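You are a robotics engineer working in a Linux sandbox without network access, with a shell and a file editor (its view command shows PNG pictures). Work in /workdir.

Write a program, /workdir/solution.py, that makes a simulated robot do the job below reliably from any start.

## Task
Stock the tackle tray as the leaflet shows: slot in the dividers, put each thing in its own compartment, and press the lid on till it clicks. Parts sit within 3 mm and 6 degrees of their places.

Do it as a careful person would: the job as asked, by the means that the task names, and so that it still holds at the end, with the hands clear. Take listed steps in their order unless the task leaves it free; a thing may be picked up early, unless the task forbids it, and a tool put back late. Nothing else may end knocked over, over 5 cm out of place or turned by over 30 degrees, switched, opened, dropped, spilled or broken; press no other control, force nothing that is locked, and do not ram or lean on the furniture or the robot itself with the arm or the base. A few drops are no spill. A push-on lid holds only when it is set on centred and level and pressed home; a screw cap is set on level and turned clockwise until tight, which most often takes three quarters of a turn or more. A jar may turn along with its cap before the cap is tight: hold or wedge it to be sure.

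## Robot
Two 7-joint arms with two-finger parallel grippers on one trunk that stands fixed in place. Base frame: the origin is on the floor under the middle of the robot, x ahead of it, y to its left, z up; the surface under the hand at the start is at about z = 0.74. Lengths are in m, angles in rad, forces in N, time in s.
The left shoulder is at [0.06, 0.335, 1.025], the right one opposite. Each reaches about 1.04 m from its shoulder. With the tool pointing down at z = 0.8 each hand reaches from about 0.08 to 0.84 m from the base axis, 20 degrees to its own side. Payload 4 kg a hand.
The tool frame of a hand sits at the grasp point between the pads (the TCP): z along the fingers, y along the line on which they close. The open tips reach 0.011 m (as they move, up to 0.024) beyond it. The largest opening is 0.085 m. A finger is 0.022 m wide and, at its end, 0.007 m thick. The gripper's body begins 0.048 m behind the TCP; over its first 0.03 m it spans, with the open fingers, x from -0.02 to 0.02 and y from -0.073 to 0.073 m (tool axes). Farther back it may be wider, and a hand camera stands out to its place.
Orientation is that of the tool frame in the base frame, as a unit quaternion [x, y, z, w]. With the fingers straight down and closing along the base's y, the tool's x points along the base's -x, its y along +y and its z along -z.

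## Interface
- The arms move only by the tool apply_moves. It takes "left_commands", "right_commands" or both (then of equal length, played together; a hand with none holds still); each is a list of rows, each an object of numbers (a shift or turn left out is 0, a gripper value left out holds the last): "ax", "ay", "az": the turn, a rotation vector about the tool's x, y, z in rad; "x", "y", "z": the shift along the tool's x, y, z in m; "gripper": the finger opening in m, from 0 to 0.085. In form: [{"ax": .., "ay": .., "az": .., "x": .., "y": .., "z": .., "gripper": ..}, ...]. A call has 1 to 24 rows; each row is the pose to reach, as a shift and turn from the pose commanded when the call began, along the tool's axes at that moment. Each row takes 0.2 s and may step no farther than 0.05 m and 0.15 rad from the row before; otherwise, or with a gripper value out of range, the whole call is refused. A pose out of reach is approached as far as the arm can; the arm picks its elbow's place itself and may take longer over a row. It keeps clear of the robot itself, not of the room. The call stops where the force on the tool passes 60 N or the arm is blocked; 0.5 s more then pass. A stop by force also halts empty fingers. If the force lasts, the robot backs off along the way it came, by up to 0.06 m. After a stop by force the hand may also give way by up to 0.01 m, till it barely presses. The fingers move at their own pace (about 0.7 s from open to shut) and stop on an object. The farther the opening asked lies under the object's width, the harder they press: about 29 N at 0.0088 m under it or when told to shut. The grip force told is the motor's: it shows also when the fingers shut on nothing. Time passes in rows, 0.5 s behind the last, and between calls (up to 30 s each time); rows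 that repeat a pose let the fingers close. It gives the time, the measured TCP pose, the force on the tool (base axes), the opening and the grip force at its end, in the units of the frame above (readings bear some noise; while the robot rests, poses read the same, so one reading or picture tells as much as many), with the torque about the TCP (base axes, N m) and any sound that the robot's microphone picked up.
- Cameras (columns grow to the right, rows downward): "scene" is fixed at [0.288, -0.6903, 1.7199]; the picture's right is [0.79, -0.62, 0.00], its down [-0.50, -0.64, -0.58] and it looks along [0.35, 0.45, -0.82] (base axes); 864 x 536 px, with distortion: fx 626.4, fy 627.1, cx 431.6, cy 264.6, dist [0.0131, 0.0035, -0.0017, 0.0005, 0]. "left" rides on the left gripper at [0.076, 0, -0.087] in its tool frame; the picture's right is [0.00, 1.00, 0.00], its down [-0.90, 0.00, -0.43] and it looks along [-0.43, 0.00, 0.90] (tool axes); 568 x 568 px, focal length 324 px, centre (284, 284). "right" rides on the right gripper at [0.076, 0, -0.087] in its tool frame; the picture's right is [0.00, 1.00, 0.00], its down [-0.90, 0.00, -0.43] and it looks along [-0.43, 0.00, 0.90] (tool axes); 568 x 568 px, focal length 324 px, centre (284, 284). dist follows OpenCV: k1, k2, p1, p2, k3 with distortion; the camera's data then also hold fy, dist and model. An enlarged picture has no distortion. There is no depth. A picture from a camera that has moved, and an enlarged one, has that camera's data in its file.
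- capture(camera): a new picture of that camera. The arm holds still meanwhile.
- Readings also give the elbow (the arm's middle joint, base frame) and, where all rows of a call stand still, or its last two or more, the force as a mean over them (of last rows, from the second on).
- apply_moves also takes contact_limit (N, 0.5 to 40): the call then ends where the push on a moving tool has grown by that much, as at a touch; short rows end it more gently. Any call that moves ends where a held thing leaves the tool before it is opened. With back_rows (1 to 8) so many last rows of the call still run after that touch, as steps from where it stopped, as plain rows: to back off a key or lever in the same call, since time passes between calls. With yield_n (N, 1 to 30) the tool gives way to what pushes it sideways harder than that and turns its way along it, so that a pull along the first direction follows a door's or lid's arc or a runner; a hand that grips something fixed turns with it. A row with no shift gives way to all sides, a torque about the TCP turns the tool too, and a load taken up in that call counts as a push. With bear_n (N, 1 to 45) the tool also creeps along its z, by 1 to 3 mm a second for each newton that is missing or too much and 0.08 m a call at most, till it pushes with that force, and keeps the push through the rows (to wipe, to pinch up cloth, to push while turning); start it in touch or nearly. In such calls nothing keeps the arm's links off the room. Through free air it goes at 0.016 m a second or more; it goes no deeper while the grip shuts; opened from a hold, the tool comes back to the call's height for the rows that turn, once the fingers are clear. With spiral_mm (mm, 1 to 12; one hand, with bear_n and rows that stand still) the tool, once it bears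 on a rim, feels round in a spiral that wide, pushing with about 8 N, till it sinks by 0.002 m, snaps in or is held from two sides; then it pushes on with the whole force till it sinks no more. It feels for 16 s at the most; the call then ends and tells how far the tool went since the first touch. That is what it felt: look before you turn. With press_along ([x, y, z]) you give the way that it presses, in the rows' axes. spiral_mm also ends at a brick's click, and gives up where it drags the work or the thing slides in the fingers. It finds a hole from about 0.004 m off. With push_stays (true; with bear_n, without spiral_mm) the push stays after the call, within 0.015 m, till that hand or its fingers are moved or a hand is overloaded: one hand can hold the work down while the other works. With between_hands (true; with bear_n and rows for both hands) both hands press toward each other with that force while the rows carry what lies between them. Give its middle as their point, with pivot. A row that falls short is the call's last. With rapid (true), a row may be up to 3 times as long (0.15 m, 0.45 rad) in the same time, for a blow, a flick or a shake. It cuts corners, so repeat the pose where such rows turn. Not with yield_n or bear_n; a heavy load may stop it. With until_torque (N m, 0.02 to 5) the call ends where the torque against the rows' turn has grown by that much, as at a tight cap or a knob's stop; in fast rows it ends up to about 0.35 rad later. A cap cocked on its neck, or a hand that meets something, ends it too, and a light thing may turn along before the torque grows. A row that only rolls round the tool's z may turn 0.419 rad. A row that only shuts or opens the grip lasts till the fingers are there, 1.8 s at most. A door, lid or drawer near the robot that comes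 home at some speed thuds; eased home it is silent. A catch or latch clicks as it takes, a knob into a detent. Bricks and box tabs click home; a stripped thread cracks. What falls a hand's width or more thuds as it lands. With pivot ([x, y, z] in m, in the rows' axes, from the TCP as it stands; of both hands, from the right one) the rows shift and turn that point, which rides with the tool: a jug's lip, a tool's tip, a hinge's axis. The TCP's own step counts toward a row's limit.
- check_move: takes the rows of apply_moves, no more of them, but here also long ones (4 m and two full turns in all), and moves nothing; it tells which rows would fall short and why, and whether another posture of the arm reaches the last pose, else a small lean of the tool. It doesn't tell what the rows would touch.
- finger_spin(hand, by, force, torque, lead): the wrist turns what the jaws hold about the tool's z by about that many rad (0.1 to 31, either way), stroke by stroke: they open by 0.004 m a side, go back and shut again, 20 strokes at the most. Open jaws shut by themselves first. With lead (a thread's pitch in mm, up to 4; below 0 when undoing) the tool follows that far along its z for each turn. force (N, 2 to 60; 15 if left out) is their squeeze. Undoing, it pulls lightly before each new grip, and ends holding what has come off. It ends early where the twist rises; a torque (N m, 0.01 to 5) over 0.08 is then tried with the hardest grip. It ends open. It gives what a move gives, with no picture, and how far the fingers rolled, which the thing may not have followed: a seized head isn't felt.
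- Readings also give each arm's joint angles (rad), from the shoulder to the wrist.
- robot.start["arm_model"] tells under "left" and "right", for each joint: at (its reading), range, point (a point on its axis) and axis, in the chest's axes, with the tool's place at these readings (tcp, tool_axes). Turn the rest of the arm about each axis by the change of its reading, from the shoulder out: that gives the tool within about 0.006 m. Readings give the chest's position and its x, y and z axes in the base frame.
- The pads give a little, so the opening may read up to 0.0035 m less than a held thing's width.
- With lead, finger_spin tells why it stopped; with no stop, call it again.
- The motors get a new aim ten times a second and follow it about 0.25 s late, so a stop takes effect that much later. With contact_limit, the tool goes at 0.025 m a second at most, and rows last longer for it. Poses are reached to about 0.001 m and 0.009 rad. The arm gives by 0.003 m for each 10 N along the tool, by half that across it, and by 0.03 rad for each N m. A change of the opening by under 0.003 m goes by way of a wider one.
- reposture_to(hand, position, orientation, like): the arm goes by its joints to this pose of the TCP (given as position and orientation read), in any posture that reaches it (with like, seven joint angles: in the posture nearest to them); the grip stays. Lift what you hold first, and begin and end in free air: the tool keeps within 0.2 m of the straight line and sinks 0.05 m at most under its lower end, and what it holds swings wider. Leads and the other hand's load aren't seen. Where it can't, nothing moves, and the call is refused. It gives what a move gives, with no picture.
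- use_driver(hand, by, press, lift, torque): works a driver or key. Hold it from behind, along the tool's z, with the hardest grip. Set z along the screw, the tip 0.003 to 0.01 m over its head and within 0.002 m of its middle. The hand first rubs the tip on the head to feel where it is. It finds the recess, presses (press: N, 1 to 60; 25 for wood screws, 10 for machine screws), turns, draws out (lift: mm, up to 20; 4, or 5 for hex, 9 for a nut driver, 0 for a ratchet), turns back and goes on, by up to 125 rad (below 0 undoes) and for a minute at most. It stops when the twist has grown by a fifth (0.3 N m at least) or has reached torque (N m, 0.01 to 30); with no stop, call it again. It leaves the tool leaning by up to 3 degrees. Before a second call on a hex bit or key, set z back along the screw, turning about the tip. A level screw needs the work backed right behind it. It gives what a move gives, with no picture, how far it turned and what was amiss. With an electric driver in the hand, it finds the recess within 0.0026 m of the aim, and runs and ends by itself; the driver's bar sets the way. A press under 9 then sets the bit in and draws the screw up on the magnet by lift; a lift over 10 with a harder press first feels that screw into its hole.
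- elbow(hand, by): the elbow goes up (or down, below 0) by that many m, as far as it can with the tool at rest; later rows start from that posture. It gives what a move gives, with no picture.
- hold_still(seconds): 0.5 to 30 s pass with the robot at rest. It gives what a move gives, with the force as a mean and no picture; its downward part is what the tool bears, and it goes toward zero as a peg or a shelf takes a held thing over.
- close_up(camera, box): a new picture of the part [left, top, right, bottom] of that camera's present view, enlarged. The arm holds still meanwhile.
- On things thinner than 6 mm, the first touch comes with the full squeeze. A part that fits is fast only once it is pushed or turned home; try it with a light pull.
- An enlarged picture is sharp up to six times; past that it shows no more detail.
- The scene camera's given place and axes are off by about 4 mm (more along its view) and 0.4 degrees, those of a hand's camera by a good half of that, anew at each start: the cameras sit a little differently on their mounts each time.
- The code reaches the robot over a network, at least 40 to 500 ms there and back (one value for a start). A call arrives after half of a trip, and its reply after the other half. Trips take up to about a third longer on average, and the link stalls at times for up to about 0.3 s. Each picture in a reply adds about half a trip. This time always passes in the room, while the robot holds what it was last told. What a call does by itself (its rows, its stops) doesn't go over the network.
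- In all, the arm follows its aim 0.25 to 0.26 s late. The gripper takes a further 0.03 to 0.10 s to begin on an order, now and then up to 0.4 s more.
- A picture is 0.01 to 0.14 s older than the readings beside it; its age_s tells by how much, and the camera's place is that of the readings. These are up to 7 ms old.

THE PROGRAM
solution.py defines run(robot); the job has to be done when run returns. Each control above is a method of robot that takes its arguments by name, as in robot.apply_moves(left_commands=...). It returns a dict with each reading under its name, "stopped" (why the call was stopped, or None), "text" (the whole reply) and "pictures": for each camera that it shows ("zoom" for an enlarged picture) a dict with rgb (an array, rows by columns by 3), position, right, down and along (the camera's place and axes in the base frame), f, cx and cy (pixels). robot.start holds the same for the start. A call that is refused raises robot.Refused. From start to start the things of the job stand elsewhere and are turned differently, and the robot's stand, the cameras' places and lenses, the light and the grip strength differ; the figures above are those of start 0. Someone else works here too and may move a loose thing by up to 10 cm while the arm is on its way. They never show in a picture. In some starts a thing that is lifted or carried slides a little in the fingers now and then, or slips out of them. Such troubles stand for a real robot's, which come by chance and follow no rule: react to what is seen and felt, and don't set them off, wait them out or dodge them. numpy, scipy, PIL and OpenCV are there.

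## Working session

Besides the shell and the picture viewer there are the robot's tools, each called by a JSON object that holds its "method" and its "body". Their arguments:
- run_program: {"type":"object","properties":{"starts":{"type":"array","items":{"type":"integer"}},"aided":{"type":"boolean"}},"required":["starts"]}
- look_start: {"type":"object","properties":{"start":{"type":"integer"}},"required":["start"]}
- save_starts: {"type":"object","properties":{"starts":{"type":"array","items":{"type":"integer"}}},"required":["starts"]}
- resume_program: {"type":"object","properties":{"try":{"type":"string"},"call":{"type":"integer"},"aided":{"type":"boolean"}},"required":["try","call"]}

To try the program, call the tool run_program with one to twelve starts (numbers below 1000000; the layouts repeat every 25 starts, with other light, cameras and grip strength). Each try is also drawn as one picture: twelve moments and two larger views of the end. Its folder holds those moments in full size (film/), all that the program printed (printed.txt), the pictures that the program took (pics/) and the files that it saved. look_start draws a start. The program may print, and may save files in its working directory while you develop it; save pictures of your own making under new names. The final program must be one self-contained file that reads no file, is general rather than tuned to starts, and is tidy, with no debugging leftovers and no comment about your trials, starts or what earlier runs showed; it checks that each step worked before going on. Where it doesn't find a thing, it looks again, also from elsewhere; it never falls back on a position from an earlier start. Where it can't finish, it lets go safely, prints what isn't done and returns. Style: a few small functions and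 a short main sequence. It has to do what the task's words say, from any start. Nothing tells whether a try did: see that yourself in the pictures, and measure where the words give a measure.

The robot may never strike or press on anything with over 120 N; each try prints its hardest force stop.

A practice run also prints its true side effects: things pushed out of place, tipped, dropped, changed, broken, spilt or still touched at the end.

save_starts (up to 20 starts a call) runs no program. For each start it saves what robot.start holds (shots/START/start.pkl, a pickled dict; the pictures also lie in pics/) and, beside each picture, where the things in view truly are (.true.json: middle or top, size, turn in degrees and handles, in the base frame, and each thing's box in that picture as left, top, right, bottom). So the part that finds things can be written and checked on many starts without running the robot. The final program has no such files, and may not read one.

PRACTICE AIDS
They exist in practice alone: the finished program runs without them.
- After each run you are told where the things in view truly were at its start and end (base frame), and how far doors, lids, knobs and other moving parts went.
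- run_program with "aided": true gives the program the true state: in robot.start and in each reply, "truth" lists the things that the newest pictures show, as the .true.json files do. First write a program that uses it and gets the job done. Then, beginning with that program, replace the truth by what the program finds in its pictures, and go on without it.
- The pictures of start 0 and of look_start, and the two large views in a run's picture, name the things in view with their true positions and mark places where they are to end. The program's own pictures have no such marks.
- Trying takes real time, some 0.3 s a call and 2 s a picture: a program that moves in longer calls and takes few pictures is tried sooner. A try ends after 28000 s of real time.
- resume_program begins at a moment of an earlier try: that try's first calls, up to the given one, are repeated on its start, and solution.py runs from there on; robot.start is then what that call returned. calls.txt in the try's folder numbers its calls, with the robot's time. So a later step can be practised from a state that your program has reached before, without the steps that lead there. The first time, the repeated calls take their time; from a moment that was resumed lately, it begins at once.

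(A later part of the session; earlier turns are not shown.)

```bash
cd /workdir && wc -l src/*.py && cat src/a_base.py
```

```text
  515 src/a_base.py
  160 src/b_tray.py
  176 src/c_div.py
  220 src/d_shape.py
   37 src/dbg.py
  193 src/e_find.py
  345 src/f_move.py
  108 src/g_lid.py
   21 src/h_main.py
   26 src/x_collect.py
   14 src/x_div.py
   19 src/x_drop.py
   22 src/x_fing.py
    7 src/x_full.py
    7 src/x_plain.py
   19 src/x_prof.py
 1889 total
"""Stock the tackle tray as the leaflet shows: dividers, then tackle, then the lid."""
import itertools
from contextlib import suppress
from dataclasses import dataclass, replace

import cv2
import numpy as np
from scipy import ndimage
from scipy.optimize import least_squares
from scipy.spatial import ConvexHull
from scipy.spatial.transform import Rotation

# The robot (lengths in m, angles in rad).
SHOULDER = {"left": np.array([0.06, 0.335, 1.025]), "right": np.array([0.06, -0.335, 1.025])}
WRIST = 0.31                      # from the TCP back to the wrist
STRETCH = (0.30, 0.715)           # comfortable distances from shoulder to wrist
FULL_STRETCH = 0.724
POSTURE = [-0.58, 0.36, 0.0, 1.65, 0.0, 1.15, 0.0]      # joint angles of a parked arm
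CAMERA = np.array([0.076, 0.0, -0.087])
CAMERA_TILT, FOCAL, SIDE = 0.445, 323.8, 568

# Heights of the table, the mat on it and the tray on that.
TABLE = 0.74
MAT = TABLE + 0.010
FLOOR = MAT + 0.004
RIM = MAT + 0.040
TRAVEL = RIM + 0.07

TOLERANCE = np.array([0.003, np.radians(6)])
X, Y, Z = np.eye(3)


class Trouble(Exception):
    """A step did not go as planned."""


class Slip(Trouble):
    """What a hand held has left it."""


class Short(Trouble):
    """An arm could not reach the pose asked of it."""


# ---------------------------------------------------------------- geometry

def unit(v):
    return v / np.maximum(np.linalg.norm(v, axis=-1, keepdims=True), 1e-12)


def wrap(angle):
    return (angle + np.pi) % (2 * np.pi) - np.pi


def bearing(v):
    return np.arctan2(v[..., 1], v[..., 0])


def turn(vector):
    return Rotation.from_rotvec(vector).as_matrix()


def turn_of(matrix):
    return Rotation.from_matrix(matrix[:3, :3]).as_rotvec()


def swing(a, b):
    """The shortest turn that takes direction a to b, as a rotation vector."""
    axis = np.cross(a, b)
    return unit(axis) * np.arctan2(np.linalg.norm(axis), a @ b)


def frame(position=(0, 0, 0), axes=np.eye(3)):
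    """A pose as a 4 x 4 matrix, or a stack of them."""
    pose = np.tile(np.eye(4), np.broadcast_shapes(np.shape(position)[:-1], np.shape(axes)[:-2]) + (1, 1))
    pose[..., :3, :3], pose[..., :3, 3] = axes, position
    return pose


def shifted(pose, by):
    return frame(by) @ pose


def nudged(pose, step):
    """The pose shifted by step[:3] and turned by step[3:], along its own axes."""
    return pose @ frame(step[:3], turn(step[3:]))


def spun(pose, angle):
    """The pose, or poses, turned on the spot about the vertical."""
    return frame(pose[..., :3, 3], turn(angle * Z) @ pose[..., :3, :3])


def cocked(pose, corner, shift, tilt):
    """The pose tipped about one of its corners and shifted, along its own axes."""
    return pose @ frame(np.add(corner, shift), turn(tilt)) @ frame(np.negative(corner))


def between(a, b):
    """The step that nudges pose a to pose b."""
    relative = np.linalg.inv(a) @ b
    return np.r_[relative[:3, 3], turn_of(relative)]


def apart(a, b):
    """Distance and angle between two poses."""
    return np.linalg.norm(between(a, b).reshape(2, 3), axis=1)


def placed(pose, points):
    return np.asarray(points) @ pose[:3, :3].T + pose[:3, 3]


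def attitude(heading, lean=(0, 0, 0)):
    """Tool axes: fingers down and camera toward heading, then all tipped by lean."""
    return turn(lean) @ turn(heading * Z) @ np.diag([1.0, -1.0, -1.0])


def box(low, high):
    return np.array(list(itertools.product(*zip(low, high))), float)


def tip_length(gap):
    """How far the finger tips reach beyond the TCP; they swing on an arc."""
    return np.sqrt(0.057 ** 2 - (gap / 2 - 0.005) ** 2) - 0.0326


def pinch(point, axes, gap):
    """The tool pose that has the middle of the finger tips at the point."""
    return frame(point - tip_length(gap) * axes[..., 2], axes)


def hand_boxes(gap):
    """Boxes round a hand, in its tool frame: pads, their backs and the links, in pairs; then body and camera."""
    inner, tip = gap / 2, tip_length(gap)
    finger = [box((-0.011, inner, tip - 0.038), (0.011, inner + 0.007, tip)),
              box((-0.007, inner, tip - 0.038), (0.007, inner + 0.014, tip - 0.007)),
              np.r_[box((-0.014, inner, tip - 0.038), (0.014, inner + 0.024, 0))[::2],
                    box((-0.02, inner, -0.048), (0.02, 0.06 + 0.3 * inner, 0))[::2]]]
    return [part * [1, side, 1] for part in finger for side in (1, -1)] + [
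        box((-0.038, -0.065, -0.16), (0.038, 0.065, -0.048)), box((-0.06, -0.03, -0.125), (0.1, 0.03, -0.075))]


# ---------------------------------------------------------------- pictures

class View:
    """A hand camera's picture, with the camera's mounting error and colour cast taken out."""

    def __init__(self, picture, arm):
        axes = np.array([picture["right"], picture["down"], picture["along"]]).T
        self.given = frame(picture["position"], turn(turn_of(axes)))
        self.pose = nudged(self.given, arm.mount)
        self.rgb = picture["rgb"].astype(np.float32) / arm.cast
        self.grey = self.rgb.mean(2)
        self.focal = picture["f"]
        self.centre = np.array([picture["cx"], picture["cy"]]) - 0.5
        self.free = np.ones(self.rgb.shape[:2], np.uint8)
        self.free[max(0, int(self.centre[1] + 0.6 * self.focal)):] = 0
        self.hide(placed(arm.pose, hand_boxes(arm.gap)[:6]))
        self.hide(placed(arm.other.pose, hand_boxes(arm.other.gap)))
        self.free = cv2.erode(self.free, np.ones((int(self.focal / 80) + 3,) * 2), borderValue=0)

    def hide(self, boxes):
        for corners in boxes:
            if placed(np.linalg.inv(self.pose), corners)[:, 2].min() > 0.02:
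                cv2.fillConvexPoly(self.free, cv2.convexHull(self.project(corners).astype(np.int32)), 0)

    def project(self, points, camera=None):
        camera = self.pose if camera is None else camera
        local = (points - camera[:3, 3]) @ camera[:3, :3]
        return local[..., :2] / np.maximum(local[..., 2:], 1e-3) * self.focal + self.centre

    def shows(self, points):
        """Which points lie in the picture and not behind a hand."""
        return sample(self.free, self.project(points)) > 0

    def colours(self, points):
        return sample(self.rgb, self.project(points))


def sample(image, pixels):
    sheet = np.clip(pixels, -9, 9999).astype(np.float32).reshape(len(pixels), -1, 2)
    values = cv2.remap(image, sheet, None, cv2.INTER_LINEAR, borderMode=cv2.BORDER_REPLICATE)
    return values.reshape(pixels.shape[:-1] + image.shape[2:])


class Grid:
    """A level patch of the bench, cut into square cells."""

    def __init__(self, middle, half, cell=0.001):
        self.cell, self.corner = cell, np.asarray(middle[:2]) - half
        self.shape = tuple(np.round(2 * np.broadcast_to(half, 2) / cell).astype(int))

    def points(self, z, cells=None):
        cells = np.moveaxis(np.indices(self.shape), 0, -1) if cells is None else np.asarray(cells)
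        return np.concatenate([self.corner + cells * self.cell, np.full(cells.shape[:-1] + (1,), z)], -1)

    def cells(self, points):
        cells = np.round((points[..., :2] - self.corner) / self.cell).astype(np.int32)
        return np.clip(cells, 0, np.array(self.shape, np.int32) - 1)

    def read(self, image, points):
        return image[tuple(np.moveaxis(self.cells(points), -1, 0))]

    def fill(self, image, corners, value):
        return cv2.fillConvexPoly(image, cv2.convexHull(self.cells(corners)[:, ::-1].copy()), float(value))

    def picture(self, view, z):
        """The view as seen from straight above, true for height z, and where it is valid."""
        points = self.points(z)
        return view.colours(points), view.shows(points)


def find_blobs(view, mask, z, least):
    """Patches of a mask, of that area at least, as if they lay at height z: (pose, length, width, area)."""
    grid = Grid(view.pose[:3, 3], 0.35)
    points = grid.points(z)
    flat = (sample(mask, view.project(points)) > 0.5) & view.shows(points)
    blobs = []
    for contour in cv2.findContours(flat.T.astype(np.uint8), cv2.RETR_EXTERNAL, cv2.CHAIN_APPROX_SIMPLE)[0]:
        area = cv2.contourArea(contour) * grid.cell ** 2
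        if area > least:
            middle, sides, angle = cv2.minAreaRect(contour)
            pose = frame(grid.points(z, middle), turn(np.radians(angle + 90 * (sides[1] > sides[0])) * Z))
            blobs.append((pose, (max(sides) + 1) * grid.cell, (min(sides) + 1) * grid.cell, area))
    return blobs


def find_pattern(grid, response, z, points, yaws):
    """The level pose at which the pattern of points best matches a response map, and how well."""
    half = np.linalg.norm(points[:, :2], axis=1).max() + 0.01
    patch, best = Grid((0, 0), half, grid.cell), (-1.0, None)
    response = np.pad(cv2.GaussianBlur(response.astype(np.float32), (0, 0), 1), patch.shape[0] // 2)
    for yaw in yaws:
        pattern = np.zeros(patch.shape, np.float32)
        pattern[tuple(patch.cells(points @ turn(yaw * Z).T).T)] = 1
        match = cv2.matchTemplate(response, pattern / pattern.sum(), cv2.TM_CCORR)
        if match.max() > best[0]:
            best = match.max(), frame(grid.points(z, np.unravel_index(match.argmax(), match.shape)), turn(yaw * Z))
    return best[::-1]


def find_edges(view, image, points, inward, reach):
    """Search across an outline for its edges; inward holds its normals in the picture.

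    A grey image has to grow brighter inward; in a colour image any change counts.
    Gives the edges' pixels and strengths."""
    scale = view.focal / np.linalg.norm(points.mean(0) - view.pose[:3, 3])
    span = max(2.0, reach * scale) + 1
    steps = np.arange(-span, span, 0.5)
    lines = view.project(points)[:, None] + inward[:, None] * steps[:, None]
    along = inward[:, None, ::-1] * [-1, 1]
    profile = np.mean([sample(image, lines + k * along) for k in (-2, -1, 0, 1, 2)], axis=0)
    slope = 2 * ndimage.gaussian_filter1d(profile, 1.5, axis=1, order=1, mode="nearest")
    slope = slope if slope.ndim == 2 else np.linalg.norm(slope, axis=2)
    peak = 1 + (slope * (1 - 0.6 * (steps / span) ** 2))[:, 1:-1].argmax(1)
    before, top, after = (slope[np.arange(len(peak)), peak + k] for k in (-1, 0, 1))
    offset = steps[peak] + 0.5 * np.clip(0.5 * (before - after) / np.minimum(before - 2 * top + after, -1e-9), -1, 1)
    return view.project(points) + inward * offset[:, None], top * view.shows(points)


def along_lines(lines, spacing):
    """Points along lines given as (start, end), and the lines' directions there."""
    rows = []
    for start, end in np.array(lines, float):
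        count = max(2, round(np.linalg.norm(end - start) / spacing))
        rows += [(point, unit(end - start)) for point in np.linspace(start, end, count)]
    return np.moveaxis(np.array(rows), 1, 0)


def match_strips(view, image, pose, strips, width, reach, least):
    """Pair the middles of level, bright strips with the picture: (view, points, pixels, normals)."""
    points, along = strips
    aside = np.cross(Z, along) * width / 2
    here = view.project(placed(pose, points))
    normal = unit(view.project(placed(pose, points + 1e-3 * along)) - here)[:, ::-1] * [1, -1]
    (one, rise), (other, fall) = (find_edges(view, image, placed(pose, points - k * aside), k * normal, reach) for k in (1, -1))
    expected = ((view.project(placed(pose, points + 2 * aside)) - here) * normal).sum(1)
    good = (np.minimum(rise, fall) > least) & (abs(((other - one) * normal).sum(1) - expected) < 1.5 + 0.3 * expected)
    return view, points[good], (one + other)[good] / 2, normal[good]


def outline(view, pose, shape, count=100):
    """Points evenly round a convex shape's silhouette, and the inward normals in the picture."""
    pixels = view.project(placed(pose, shape))
    hull = cv2.convexHull(pixels.astype(np.float32), returnPoints=False)[:, 0]
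    hull = np.r_[hull, hull[0]]
    sides = np.diff(pixels[hull], axis=0)
    run = np.r_[0, np.cumsum(np.linalg.norm(sides, axis=1))]
    at = (np.arange(count) + 0.5) / count * run[-1]
    points = np.stack([np.interp(at, run, shape[hull, k]) for k in range(3)], 1)
    return points, unit(sides[np.searchsorted(run, at) - 1])[:, ::-1] * [-1, 1]


def match_outline(view, image, pose, shape, reach, least):
    points, normal = outline(view, pose, shape)
    pixels, strength = find_edges(view, image, placed(pose, points), normal, reach)
    return view, points[strength > least], pixels[strength > least], normal[strength > least]


def misfit(matches, pose, mount=None):
    """How far, in mm, each matched point lies from its edge."""
    parts = []
    for view, points, pixels, normal in matches:
        camera = view.pose if mount is None else nudged(view.given, mount)
        points = placed(pose, points)
        size = 1000 * np.linalg.norm(points - view.pose[:3, 3], axis=1) / view.focal
        parts.append(((view.project(points, camera) - pixels) * normal).sum(1) * size)
    return np.concatenate(parts)


def solve(errors, leeway, reach):
    """Robust least squares for a step whose entries are expected to be of about the size leeway."""
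    leeway, scale = np.asarray(leeway, float), 250 * reach

    def softened(x):
        e = errors(x * leeway) / scale
        return np.r_[np.sign(e) * np.sqrt(np.log1p(e * e)), x]

    return least_squares(softened, np.zeros(len(leeway)), method="lm", max_nfev=12 * len(leeway), xtol=1e-4).x * leeway


def fit_pose(match, views, pose, leeway, reaches):
    """Draw a pose onto the edges that match() finds; gives it and the number of points that fit."""
    for reach in reaches:
        matches = [match(view, pose, reach) for view in views]
        pose = nudged(pose, solve(lambda step: misfit(matches, nudged(pose, step)), leeway, reach))
    return pose, (abs(misfit(matches, pose)) < 0.6).sum() / len(views)


# ---------------------------------------------------------------- arms

class Arm:
    def __init__(self, robot, side):
        self.robot, self.side, self.shoulder, self.other = robot, side, SHOULDER[side], None
        self.mount, self.cast = np.zeros(6), np.ones(3, np.float32)
        self.read(robot.start)
        self.aim = self.pose
        self.taken_at = self.opening = None       # the tool's pose and opening as it took what it holds

    def read(self, reply):
        self.reply = reply
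        self.pose = frame(reply[self.side + "_position"], Rotation.from_quat(reply[self.side + "_orientation"]).as_matrix())
        self.gap = reply[self.side + "_finger_gap"]
        self.force = np.array(reply[self.side + "_contact_force"])

    def wrist(self, pose):
        """The wrist's place, from the shoulder."""
        return pose[..., :3, 3] - WRIST * pose[..., :3, 2] - self.shoulder

    def roll(self, pose):
        """About how far the wrist is rolled: the tool's heading, counted from straight out."""
        heading = np.arctan2(pose[..., 1, 0] + pose[..., 0, 1], pose[..., 0, 0] - pose[..., 1, 1])
        return wrap(heading - bearing(self.wrist(pose)))

    def angles(self, pose, roll=0.0):
        """Heading and lean of a tool pose, the heading unwound so that the wrist is rolled by about roll."""
        return np.r_[bearing(self.wrist(pose)) + roll + wrap(self.roll(pose) - roll), swing(-Z, pose[:3, 2])]

    def stretch(self, pose):
        return np.linalg.norm(self.wrist(pose), axis=-1)

    def reaches(self, pose, most=STRETCH[1]):
        return (STRETCH[0] < self.stretch(pose)) & (self.stretch(pose) < most) & (abs(self.roll(pose)) < 2.6)

    def serves(self, pose):
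        """Whether the arm reaches the pose and the way down to it, at full stretch if need be."""
        return self.reaches(pose, FULL_STRETCH) & self.reaches(shifted(pose, 0.06 * Z), FULL_STRETCH)

    def eased(self, pose):
        """The pose, leaning outward as far as reach demands."""
        leans = np.outer(np.arange(0, 1, 0.02), unit(np.cross(pose[:3, 3] - self.shoulder, Z)))
        poses = frame(pose[:3, 3], turn(leans) @ pose[:3, :3])
        return poses[(self.stretch(poses) < STRETCH[1]).argmax()]

    def path(self, goals, pace):
        """Poses, a row apart, that lead through the goals without winding the wrist past its stop."""
        roll = self.reply[self.side + "_joint angles"][6] * (0.5 if self.side == "right" else -0.5)
        here, poses = np.r_[self.aim[:3, 3], self.angles(self.aim, roll)], []
        for goal in goals:
            there = np.r_[goal[:3, 3], self.angles(goal)]
            way = there - here
            rows = int(max(np.linalg.norm(way[:3]) / pace, (abs(way[3]) + np.linalg.norm(way[4:])) / min(0.145, 25 * pace))) + 1
            poses += [frame(s[:3], attitude(s[3], s[4:])) for s in np.linspace(here, there, rows + 1)[1:]]
            here = there
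        return poses

    def play(self, poses, gap=None, **options):
        """Send poses as rows; tells whether they all ran without a stop."""
        for first in range(0, len(poses), 24):
            part = poses[first:first + 24]
            rows = [dict(zip(("x", "y", "z", "ax", "ay", "az"), between(self.aim, pose).tolist())) for pose in part]
            if gap is not None:
                rows[0]["gripper"] = float(gap)
            self.read(self.robot.apply_moves(**{self.side + "_commands": rows}, **options))
            if "out of reach" in self.reply["text"] and (apart(self.pose, part[-1]) > (0.003, 0.02)).any() and not self.reply["stopped"]:
                self.aim = self.pose
                print('  short',extra(self),self.reply[self.side + "_joint angles"])
                raise Short(f"the {self.side} arm fell short")
            if self.reply["stopped"]:
                self.aim = self.pose
                if "left the tool" in self.reply["stopped"]:
                    self.taken_at = None
                    raise Slip("what was held slipped out")
                return False
            self.aim = part[-1]
        return True

    def move(self, *goals, gap=None, pace=0.04, rest=1):
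        if not self.play(self.path(goals, pace) + [goals[-1]] * rest, gap):
            raise Trouble(self.reply["stopped"])

    def feel(self, *goals, limit=4.0, pace=0.005):
        """Move gently until something is touched; tells whether the last goal was reached."""
        return self.play(self.path(goals, pace), contact_limit=limit)

    def lower(self, goal, beyond):
        """Go down by touch to the goal or a little beyond, checking an early touch; gives the height left."""
        for limit in (2.5, 3, 3.5):
            if self.feel(shifted(goal, -beyond * Z), limit=limit, pace=0.003) or (self.pose - goal)[2, 3] < 0.001:
                break
        return (self.pose - goal)[2, 3]

    def travel(self, goal, gap=None):
        """Rise, cross above everything on the bench and come to the goal."""
        if (apart(self.aim, goal) < 1e-4).all():
            return
        over = [self.eased(shifted(pose, (TRAVEL - pose[2, 3]) * Z)) for pose in (self.aim, goal) if pose[2, 3] < TRAVEL]
        if self.aim[2, 3] < TRAVEL - 0.01 and gap is not None:
            self.move(over.pop(0), rest=0)
        self.move(*over, goal, gap=gap)

    def home_in(self, goal, within=0.0006):
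        """Work off the little that friction leaves between the tool and its goal."""
        for _ in range(4):
            self.aim = self.pose
            if np.linalg.norm((self.pose - goal)[:2, 3]) < within:
                return
            self.move(goal, pace=0.005)

    def grip(self, gap):
        self.play([self.aim] * 2, gap)

    def take(self, goal, width):
        """Go the last of the way by touch and shut the fingers on something of that width."""
        if not self.feel(goal):
            self.move(nudged(self.aim, [0, 0, -0.002, 0, 0, 0]))
            if apart(self.pose, goal)[0] > 0.009:
                raise Trouble("the fingers met something")
        self.opening = self.gap
        self.grip(0)
        self.aim = self.taken_at = self.pose
        if not 0.7 * width - 0.002 < self.gap < width + 0.004:
            raise Trouble("the fingers took no proper hold")

    def release(self, gap):
        """Open the fingers that far and draw them back."""
        self.grip(gap)
        print('  released',gap,self.gap)
        self.taken_at = None
        back = nudged(self.aim, [0, 0, -0.015, 0, 0, 0])
        self.move(back, shifted(back, 0.025 * Z), pace=0.006, rest=0)

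    def put_back(self):
        """Set down whatever is still held where it was taken."""
        if self.taken_at is not None and self.gap > 0.001:
            if apart(self.pose, self.taken_at)[0] > 0.003:
                self.travel(shifted(self.taken_at, 0.03 * Z))
                self.feel(self.taken_at)
            self.release(self.opening)
        self.taken_at = None

    def flipped(self):
        """Whether the wrist has gone over into its other posture, in which it cannot roll freely."""
        angles = self.reply[self.side + "_joint angles"]
        return abs(angles[4]) > 1.9 or angles[5] < 0

    def park(self):
        spot = self.shoulder * [0, 1.7, 0] + [0.42, 0, 0.98]
        axes = attitude(bearing(spot - self.shoulder))
        with suppress(Short):
            self.travel(frame(spot, axes))
        if self.flipped() or apart(self.pose, frame(spot, axes))[1] > 0.05:
            print('  REPOSTURE',self.side,self.reply[self.side + "_joint angles"])
            self.read(self.robot.reposture_to(hand=self.side, position=spot.tolist(), like=POSTURE,
                                              orientation=Rotation.from_matrix(axes).as_quat().tolist()))
            self.aim = self.pose

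    def snap(self, point=None, size=None):
        """A picture from where the hand is; enlarged to a field of that size round the point, if given."""
        if point is None:
            return View(self.robot.capture(camera=self.side)["pictures"][self.side], self)
        local = turn(CAMERA_TILT * Y) @ (placed(np.linalg.inv(self.pose), point) - CAMERA)
        half = int(np.clip(FOCAL * size / 2 * np.linalg.norm(local) / local[2] ** 2, 48, SIDE / 2))
        column, row = np.clip(SIDE / 2 + FOCAL * np.array([local[1], -local[0]]) / local[2], half, SIDE - half).astype(int).tolist()
        reply = self.robot.close_up(camera=self.side, box=[column - half, row - half, column + half, row + half])
        return View(reply["pictures"]["zoom"], self)

    def face(self, point, distance, twist=0.0, slant=0.0):
        """Point the camera at the point, slanting that much from the vertical along the heading.

        The heading is twist from straight out. Where reach demands it, the hand leans."""
        if self.flipped():
            self.park()
        out = unit((point - self.shoulder) * [1, 1, 0])
        for lean in sorted(np.arange(-1.2, 0.6, 0.04), key=abs):
            axes = turn(lean * np.cross(Z, out)) @ attitude(bearing(out) + twist) @ turn((CAMERA_TILT + slant) * Y)
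            sight = axes @ turn(-CAMERA_TILT * Y) @ Z
            near = point - axes @ CAMERA
            pose = frame(near - sight * max(distance, (near[2] - TRAVEL) / sight[2]), axes)
            if self.reaches(pose):
                return self.travel(pose, gap=0.085)
        raise Trouble(f"the {self.side} arm cannot look there")
```

```bash
cd /workdir && cat src/b_tray.py src/c_div.py
```

```text
# ---------------------------------------------------------------- the tray
# Its frame lies in the middle of its rim: x across the lanes, away from the robot; y along them.

TRAY_HALF = np.array([0.0925, 0.1375])
TRAY_RIM = box((*-TRAY_HALF, 0), (*TRAY_HALF, 0))
WALL, LANE, SLOT = 0.0025, 0.06083, 0.045
WALLS_X, ENDS_Y = LANE * np.array([-1.5, -0.5, 0.5, 1.5]), (TRAY_HALF[1] - WALL / 2) * np.array([-1, 1])
WALL_TOPS = along_lines([[(x, (k + 0.2) * SLOT, 0), (x, (k + 0.8) * SLOT, 0)] for x in WALLS_X for k in range(-3, 3)]
                        + [[(x - 0.024, y, 0), (x + 0.024, y, 0)] for x in (-LANE, 0, LANE) for y in ENDS_Y], 0.004)
RIB_TOPS = along_lines([[(x + side * 0.0255, y, -0.001), (x + side * 0.028, y, -0.001)] for x in (-LANE, 0, LANE)
                        for side in (-1, 1) for y in np.add.outer(SLOT * np.arange(-2, 3), [-0.0032, 0.0032]).flat], 1)
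RIBS = np.array([box((x - 0.0058, y - 0.004, 0), (x + 0.0058, y + 0.004, 0)) for x in WALLS_X for y in SLOT * np.arange(-2, 3)])
LEVEL = np.array([0.01, 0.01, 0, 0, 0, 0.05])


def match_ribs(view, pose, reach):
    return match_strips(view, view.grey, pose, RIB_TOPS, 0.0013, reach, 4)


def match_tray(view, pose, reach):
    walls = match_strips(view, view.grey, pose, WALL_TOPS, WALL, reach, 4)
    if reach > 0.0025:
        return walls
    return view, *(np.concatenate(pair) for pair in zip(walls[1:], match_ribs(view, pose, reach)[1:]))


def spot_tray(view):
    """Roughly where the tray is: its wall tops make a ladder of thin white lines."""
    grid = Grid(view.pose[:3, 3], 0.4, 0.002)
    image, valid = grid.picture(view, RIM)
    thin = cv2.morphologyEx(image.min(2), cv2.MORPH_TOPHAT, np.ones((5, 5)))
    pose, score = find_pattern(grid, np.minimum(thin / 50, 1) * valid, RIM, WALL_TOPS[0], np.radians(np.arange(-45, 46, 1.5)))
    return pose if score > 0.2 else None


def find_tray(arm):
    for spot in ((0.66, -0.2), (0.66, -0.4), (0.66, 0.0), (0.5, -0.2)):
        arm.face(np.array([*spot, RIM]), 0.36, slant=-0.25)
        view = arm.snap()
        tray = spot_tray(view)
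        if tray is not None:
            return tray
    raise Trouble("the tray was not found")


def calibrate(arm, views, tray, leeway):
    """Find the camera's mounting error and colour cast, and the tray, from views of the tray."""
    loose = [0.01] * 3 + [0.02] * 3
    poses = [fit_pose(match_tray, [view], tray, loose, (0.008, 0.004, 0.002))[0] for view in views]
    matches = [match_tray(view, pose, 0.001) for view, pose in zip(views, poses)]
    for reach in (0.01, 0.003, 0.001):
        step = solve(lambda s: misfit(matches, nudged(tray, s[:6]), arm.mount + s[6:]), [*leeway, *loose], reach)
        tray, arm.mount = nudged(tray, step[:6]), arm.mount + step[6:]
    errors = abs(misfit(matches, tray, arm.mount))
    print('  calibrated',len(errors),np.median(errors),show(tray),clock())
    if len(errors) < 150 or np.median(errors) > 0.4:
        raise Trouble(f"the {arm.side} camera's views of the tray disagree")
    white = np.median(views[-1].colours(placed(tray, Grid((0, 0.07), 0.05, 0.004).points(0))), axis=(0, 1))
    arm.cast = arm.cast * white / white.mean()
    return tray


def circle_tray(arm, tray):
    views = []
    for twist, slant, y in ((1.4, -0.3, 0.07), (0, -0.3, -0.07), (0, 0.2, 0.07), (-1.4, -0.3, 0.07)):
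        point = placed(tray, (-0.02, y, 0))
        arm.face(point, 0.2, twist, slant)
        views.append(arm.snap(point, 0.2))
    return views


class Bench:
    """The two arms and what is known of the tray."""

    def __init__(self, robot):
        self.left, self.right = Arm(robot, "left"), Arm(robot, "right")
        self.left.other, self.right.other = self.right, self.left
        self.tray, self.rack, self.upset, self.mishaps = None, [], False, 0

    def calibrate(self):
        self.left.park()
        tray = find_tray(self.right)
        self.tray = calibrate(self.right, circle_tray(self.right, tray), tray, LEVEL)
        self.right.park()
        calibrate(self.left, circle_tray(self.left, self.tray), self.tray, LEVEL)

    def watch(self, arm):
        """Hold the arm's camera on the tray from its own side, out of the other arm's way."""
        side = np.sign(arm.shoulder[1])
        point = np.round(self.tray[:3, 3] + 0.06 * side * Y, 2)
        arm.face(point, 0.42, side * np.pi / 2 - bearing(point - arm.shoulder), -0.95)

    def make_way(self, arm, point):
        """Take the other arm out of the way of work at the point."""
        if np.sign(arm.other.shoulder[1]) * (point[1] - self.tray[1, 3]) > TRAY_HALF[1]:
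            arm.other.park()
        else:
            self.watch(arm.other)

    def arm_for(self, point):
        """The arm nearer to the point, with the other out of its way."""
        arm = self.left if point[1] > 0.14 or np.linalg.norm((point - self.right.shoulder)[:2]) > 0.8 else self.right
        self.make_way(arm, point)
        return arm

    def refit_tray(self, *views):
        """The tray's pose near the known one. Its ribs show whether it is right along the lanes, too."""
        fits = []
        for shift in sorted(0.003 * np.arange(-3, 4), key=abs):
            tray, _ = fit_pose(match_tray, views, self.tray @ frame(shift * Y), LEVEL, (0.006, 0.002, 0.001))
            ribs = misfit([match_ribs(view, tray, 0.001) for view in views], tray)
            share = (abs(ribs) < 0.6).sum() / max(8, sum(view.shows(placed(tray, RIB_TOPS[0])).sum() for view in views))
            if share > 0.75:
                return tray
            fits.append((share, tray))
        share, tray = max(fits, key=lambda fit: fit[0])
        print('  RIBS',[v.n for v in views],[round(float(f[0]),2) for f in fits])
        if share < 0.45:
            raise Trouble("the tray is not where it was")
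        return tray

    def two_views(self, arm, point, size):
        """Enlarged views of a point over the tray from both hands, made to agree on where the tray is."""
        self.watch(arm.other)
        self.tray = self.refit_tray(arm.snap())
        views = [arm.snap(point, size), arm.other.snap(point, max(size, 0.15))]
        views[1].pose = self.tray @ np.linalg.inv(self.refit_tray(views[1])) @ views[1].pose
        return views

    def recover(self):
        """After a mishap: empty the hands and look where the tray is."""
        self.withdraw()
        if self.tray is not None:
            self.tray = find_tray(self.right)
            self.right.face(self.tray[:3, 3], 0.25, slant=-0.2)
            self.tray = self.refit_tray(self.right.snap())

    def attempt(self, step, *arguments, tries=4):
        """Do a step, recovering and trying again if it fails; tells whether it worked."""
        for _ in range(tries):
            try:
                if self.upset:
                    self.recover()
                step(*arguments)
                self.upset = False
                return True
            except (Trouble, self.left.robot.Refused) as trouble:
                print(f"Trouble: {trouble}.",'at',self.left.pose[:3,3]*1e3,self.right.pose[:3,3]*1e3,'t',max(self.left.reply['t'],self.right.reply['t']))
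                self.upset, self.mishaps = True, self.mishaps + 1
        return False

    def withdraw(self):
        for arm in (self.left, self.right):
            arm.put_back()
            arm.park()

    def in_tray(self, pose, margin=0.0):
        return (abs(between(self.tray, pose)[:2]) < TRAY_HALF + margin).all()


# ---------------------------------------------------------------- dividers

DIVIDER_HALF = np.array([0.02865, 0.001, 0.017])
DIVIDER = box(-DIVIDER_HALF, DIVIDER_HALF)
DIVIDER_TOP = along_lines([[(-0.026, 0, 0.017), (0.026, 0, 0.017)]], 0.002)
HOLDER = box((-0.021, -0.011, 0), (0.021, 0.011, 0))                                   # in which one stands in the rack
RACK_SPOTS = [(-0.17, 0), (-0.17, -0.2), (-0.17, 0.1)]                                 # to look at, from the tray
SLOTS = [(-1, 2), (-1, 1), (0, 1), (-1, 0), (1, 0), (-1, -1), (0, -1), (-1, -2)]      # lane, slot


def orange(rgb):
    red, green, blue = np.moveaxis(cv2.GaussianBlur(rgb, (0, 0), 0.8), -1, 0)
    return ((red > 2.0 * green + 4) & (red > 2.5 * blue) & (green > blue + 0.05 * red)).astype(np.float32)


def match_divider(view, pose, reach):
    if reach > 0.001:
        return match_outline(view, orange(view.rgb), pose, DIVIDER, reach, 0.15)
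    return match_outline(view, view.rgb, pose, DIVIDER, reach, 4)


def match_divider_top(view, pose, reach):
    return match_strips(view, view.rgb[..., 0].copy(), pose, DIVIDER_TOP, 0.002, reach, 2)


def spot_dividers(bench, view, z):
    """Rough poses of the dividers that stand outside the tray."""
    return [frame(pose[:3, 3] * [1, 1, 0] + (MAT + DIVIDER_HALF[2]) * Z, turn(wrap(2 * bearing(pose[:, 0])) / 2 * Z))
            for pose, length, _, _ in find_blobs(view, orange(view.rgb), z, 3e-5) if 0.045 < length < 0.09 and not bench.in_tray(pose)]


def fit_divider_top(view, pose):
    pose, count = fit_pose(match_divider_top, [view], pose, LEVEL, (0.005, 0.002))
    return pose if count > 12 else None


def find_divider(bench):
    """The pose of the next divider that stands in the rack, if any does."""
    arm = bench.right
    for x, y in RACK_SPOTS:
        arm.face(placed(bench.tray, (x, y, 0)), 0.22, slant=-0.2)
        view = arm.snap()
        fits = [fit_divider_top(view, rough) for rough in spot_dividers(bench, view, MAT + 0.022) + bench.rack]
        if standing := [pose for pose in fits if pose is not None]:
            bench.rack += [pose for pose in standing if all(apart(pose, known)[0] > 0.015 for known in bench.rack)]
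            return max(standing, key=lambda pose: pose[1, 3])
    return None


def take_divider(bench, pose, place):
    """Pinch a divider's top, leaning as reach to its place demands; gives the tool's pose in the divider's frame."""
    arm = bench.right
    holds = pinch(0.003 * Z, attitude(0, np.outer(np.arange(0, 0.6, 0.03), -Y)), 0)
    hold = holds[arm.reaches(shifted(bench.tray @ place @ holds, 0.07 * Z)).argmax()]
    arm.travel(shifted(pose @ hold, 0.04 * Z), gap=0.016)
    closer = fit_divider_top(arm.snap(pose[:3, 3], 0.09), pose)
    pose = pose if closer is None else closer
    arm.move(shifted(pose @ hold, 0.02 * Z))
    arm.home_in(shifted(pose @ hold, 0.02 * Z))
    arm.take(pose @ hold, 2 * DIVIDER_HALF[1])
    print('  took',show(pose),round(arm.gap*1e3,1),between(pose@hold,arm.pose)*1e3)
    return hold


def find_fallen_divider(tackle):
    bench, stray = tackle.bench, Thing("fallen divider", PLATE, "orange", 0, (0, 0))
    tackle.chart()
    for x, y in RACK_SPOTS:
        bench.watch(bench.left)
        bench.right.face(placed(bench.tray, (x, y, 0)), 0.3, slant=-0.2)
        for stray.pose in spot_dividers(bench, bench.right.snap(), MAT + 0.008):
            if tackle.inspect(stray):
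                return stray
    raise Trouble("no divider was found")


def take_fallen_divider(tackle, stray):
    """Pinch a divider's ends with the corners of the fingers, leaning so that the hand can turn it upright."""
    arm, relief, gap = tackle.bench.right, Relief(tackle, stray), PLATE.opening
    leans = np.linspace(0.7, 1.05, 6)
    axes = attitude(np.pi / 2, np.outer(leans, X))
    holds = pinch([0, 0.004, DIVIDER_HALF[2] - 0.005] - 0.011 * axes[:, :, 0], axes, PLATE.width)
    uprights = Rotation.from_euler("XZ", list(itertools.product((90, -90), (0, 180))), degrees=True).as_matrix()
    poses = ((stray.pose @ frame(axes=uprights))[:, None] @ holds).reshape(-1, 4, 4)
    costs = np.dot((1000, 100), relief.overlap(poses, gap)) + awkwardness(arm, poses) + 5 * np.tile(leans, 4) + 100 * ~arm.serves(poses)
    print('  fallen',costs.reshape(4,-1).min(1),att(poses[costs.argmin()]))
    if costs.min() > 18:          # there is most room for the fingers when it lies along the tray
        askew = wrap(2 * (bearing(tackle.bench.tray[:, 1]) - bearing(stray.pose[:, 0]))) / 2
        drag(tackle, stray, relief.way_out(stray), np.clip(askew, -0.8, 0.8))
        raise Trouble("the fallen divider had to be drawn into the clear")
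    hover = nudged(poses[costs.argmin()], [0, 0, -0.025, 0, 0, 0])
    arm.travel(hover, gap=gap)
    arm.home_in(hover)
    arm.take(poses[costs.argmin()], PLATE.width)
    print('  took',round(arm.gap*1e3,1),between(poses[costs.argmin()],arm.pose)*1e3,arm.force)
    return np.linalg.inv(centred(np.linalg.inv(arm.pose) @ stray.pose @ frame(axes=uprights[costs.argmin() // len(leans)])))


def measure_hold(bench, hold, by_ends):
    """The tool's pose in the frame of the divider that it holds, as the cameras see it."""
    arm = bench.right
    pose = arm.pose @ np.linalg.inv(hold)
    views = bench.two_views(arm, pose[:3, 3], 0.1)
    leeway = [0.001, 0.003, 0.005, 0.2, 0.1, 0.05] if by_ends else [0.005, 0.0001, 0.005, 0.002, 0.1, 0.002]
    pose, count = fit_pose(match_divider, views[not by_ends:], pose, leeway, (0.008, 0.004, 0.002, 0.0006, 0.0006))
    print('  in hand',between(arm.pose @ np.linalg.inv(hold),pose)*1e3,count,[v.n for v in views],'tray',show(bench.tray))
    if count < 40:
        raise Trouble("the divider is not in the fingers")
    return np.linalg.inv(pose) @ arm.pose


def enter_slot(bench, place, hold, by_ends):
    """Dip one corner of the held divider into its groove, and level it so that the other follows."""
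    arm = bench.right

    def at(x, z, tilt=0.0):
        return cocked(bench.tray @ place, -DIVIDER_HALF * [1, 0, 1], (x, 0, z), -tilt * Y) @ hold

    arm.travel(at(0.0012, 0.052, 0.14))
    for _ in range(6):
        arm.move(at(0.0012, 0.052, 0.14), at(0.0012, 0.042, 0.14), pace=0.005)
        hold = measure_hold(bench, hold, by_ends)
        arm.home_in(at(0.0012, 0.04, 0.14))
        if (arm.feel(at(0.0012, 0.04, 0.14), at(0.0012, 0.0325, 0.14), limit=3, pace=0.001)
                and arm.feel(at(-0.001, 0.0325, 0.14), at(-0.0012, 0.031), at(-0.0007, 0.027), limit=6, pace=0.001)
                and (by_ends or push_home(arm, at(-0.0007, 0)))):
            return arm.release(arm.gap + 0.01)
        print('  BLOCKED',(arm.pose-at(0,0))[:3,3]*1e3,extra(arm))
        arm.move(shifted(arm.aim, (at(0, 0.045) - arm.aim)[2, 3] * Z), pace=0.005, rest=0)
    raise Trouble("the divider does not go into its slot")


def push_home(arm, home):
    """Push a divider down its grooves; tells whether the tool got to the pose at which it stands on the floor."""
    for limit in (8, 15):
        arm.feel(shifted(home, -0.005 * Z), limit=limit, pace=0.003)
        print('  seat',(arm.pose-home)[:3,3]*1e3,extra(arm))
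        if (arm.pose - home)[2, 3] < 0.0015 + limit / 15000:
            return True
    return False


def slot_fallen_divider(tackle, place):
    bench, arm = tackle.bench, tackle.bench.right
    enter_slot(bench, place, take_fallen_divider(tackle, find_fallen_divider(tackle)), by_ends=True)
    home = bench.tray @ place @ pinch(DIVIDER_HALF * Z, attitude(np.pi / 2), 0.01)
    arm.travel(shifted(home, 0.035 * Z), gap=0.01)
    push_home(arm, home)
    arm.face(home[:3, 3], 0.15)


def is_slotted(bench, place):
    """Whether a divider stands in the place, as the right hand's camera sees it from where it is."""
    view = bench.right.snap()
    bench.tray = bench.refit_tray(view)
    pose = fit_divider_top(view, bench.tray @ place)
    print('  check',view.n,None if pose is None else between(bench.tray @ place,pose)*1e3)
    return pose is not None and (apart(pose, bench.tray @ place) < TOLERANCE).all()


def slot_divider(tackle, lane, slot):
    bench, place = tackle.bench, frame((lane * LANE, slot * SLOT, FLOOR + DIVIDER_HALF[2] - RIM))
    print('divider',lane,slot)
    bench.watch(bench.left)
    if bench.upset:               # a divider that slipped may have dropped into the slot
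        bench.right.face((bench.tray @ place)[:3, 3], 0.15)
        if is_slotted(bench, place):
            return
    pose = find_divider(bench)
    if pose is None:
        slot_fallen_divider(tackle, place)
    else:
        enter_slot(bench, place, take_divider(bench, pose, place), by_ends=False)
    if not is_slotted(bench, place):
        raise Trouble("the divider does not stand in its slot")
```

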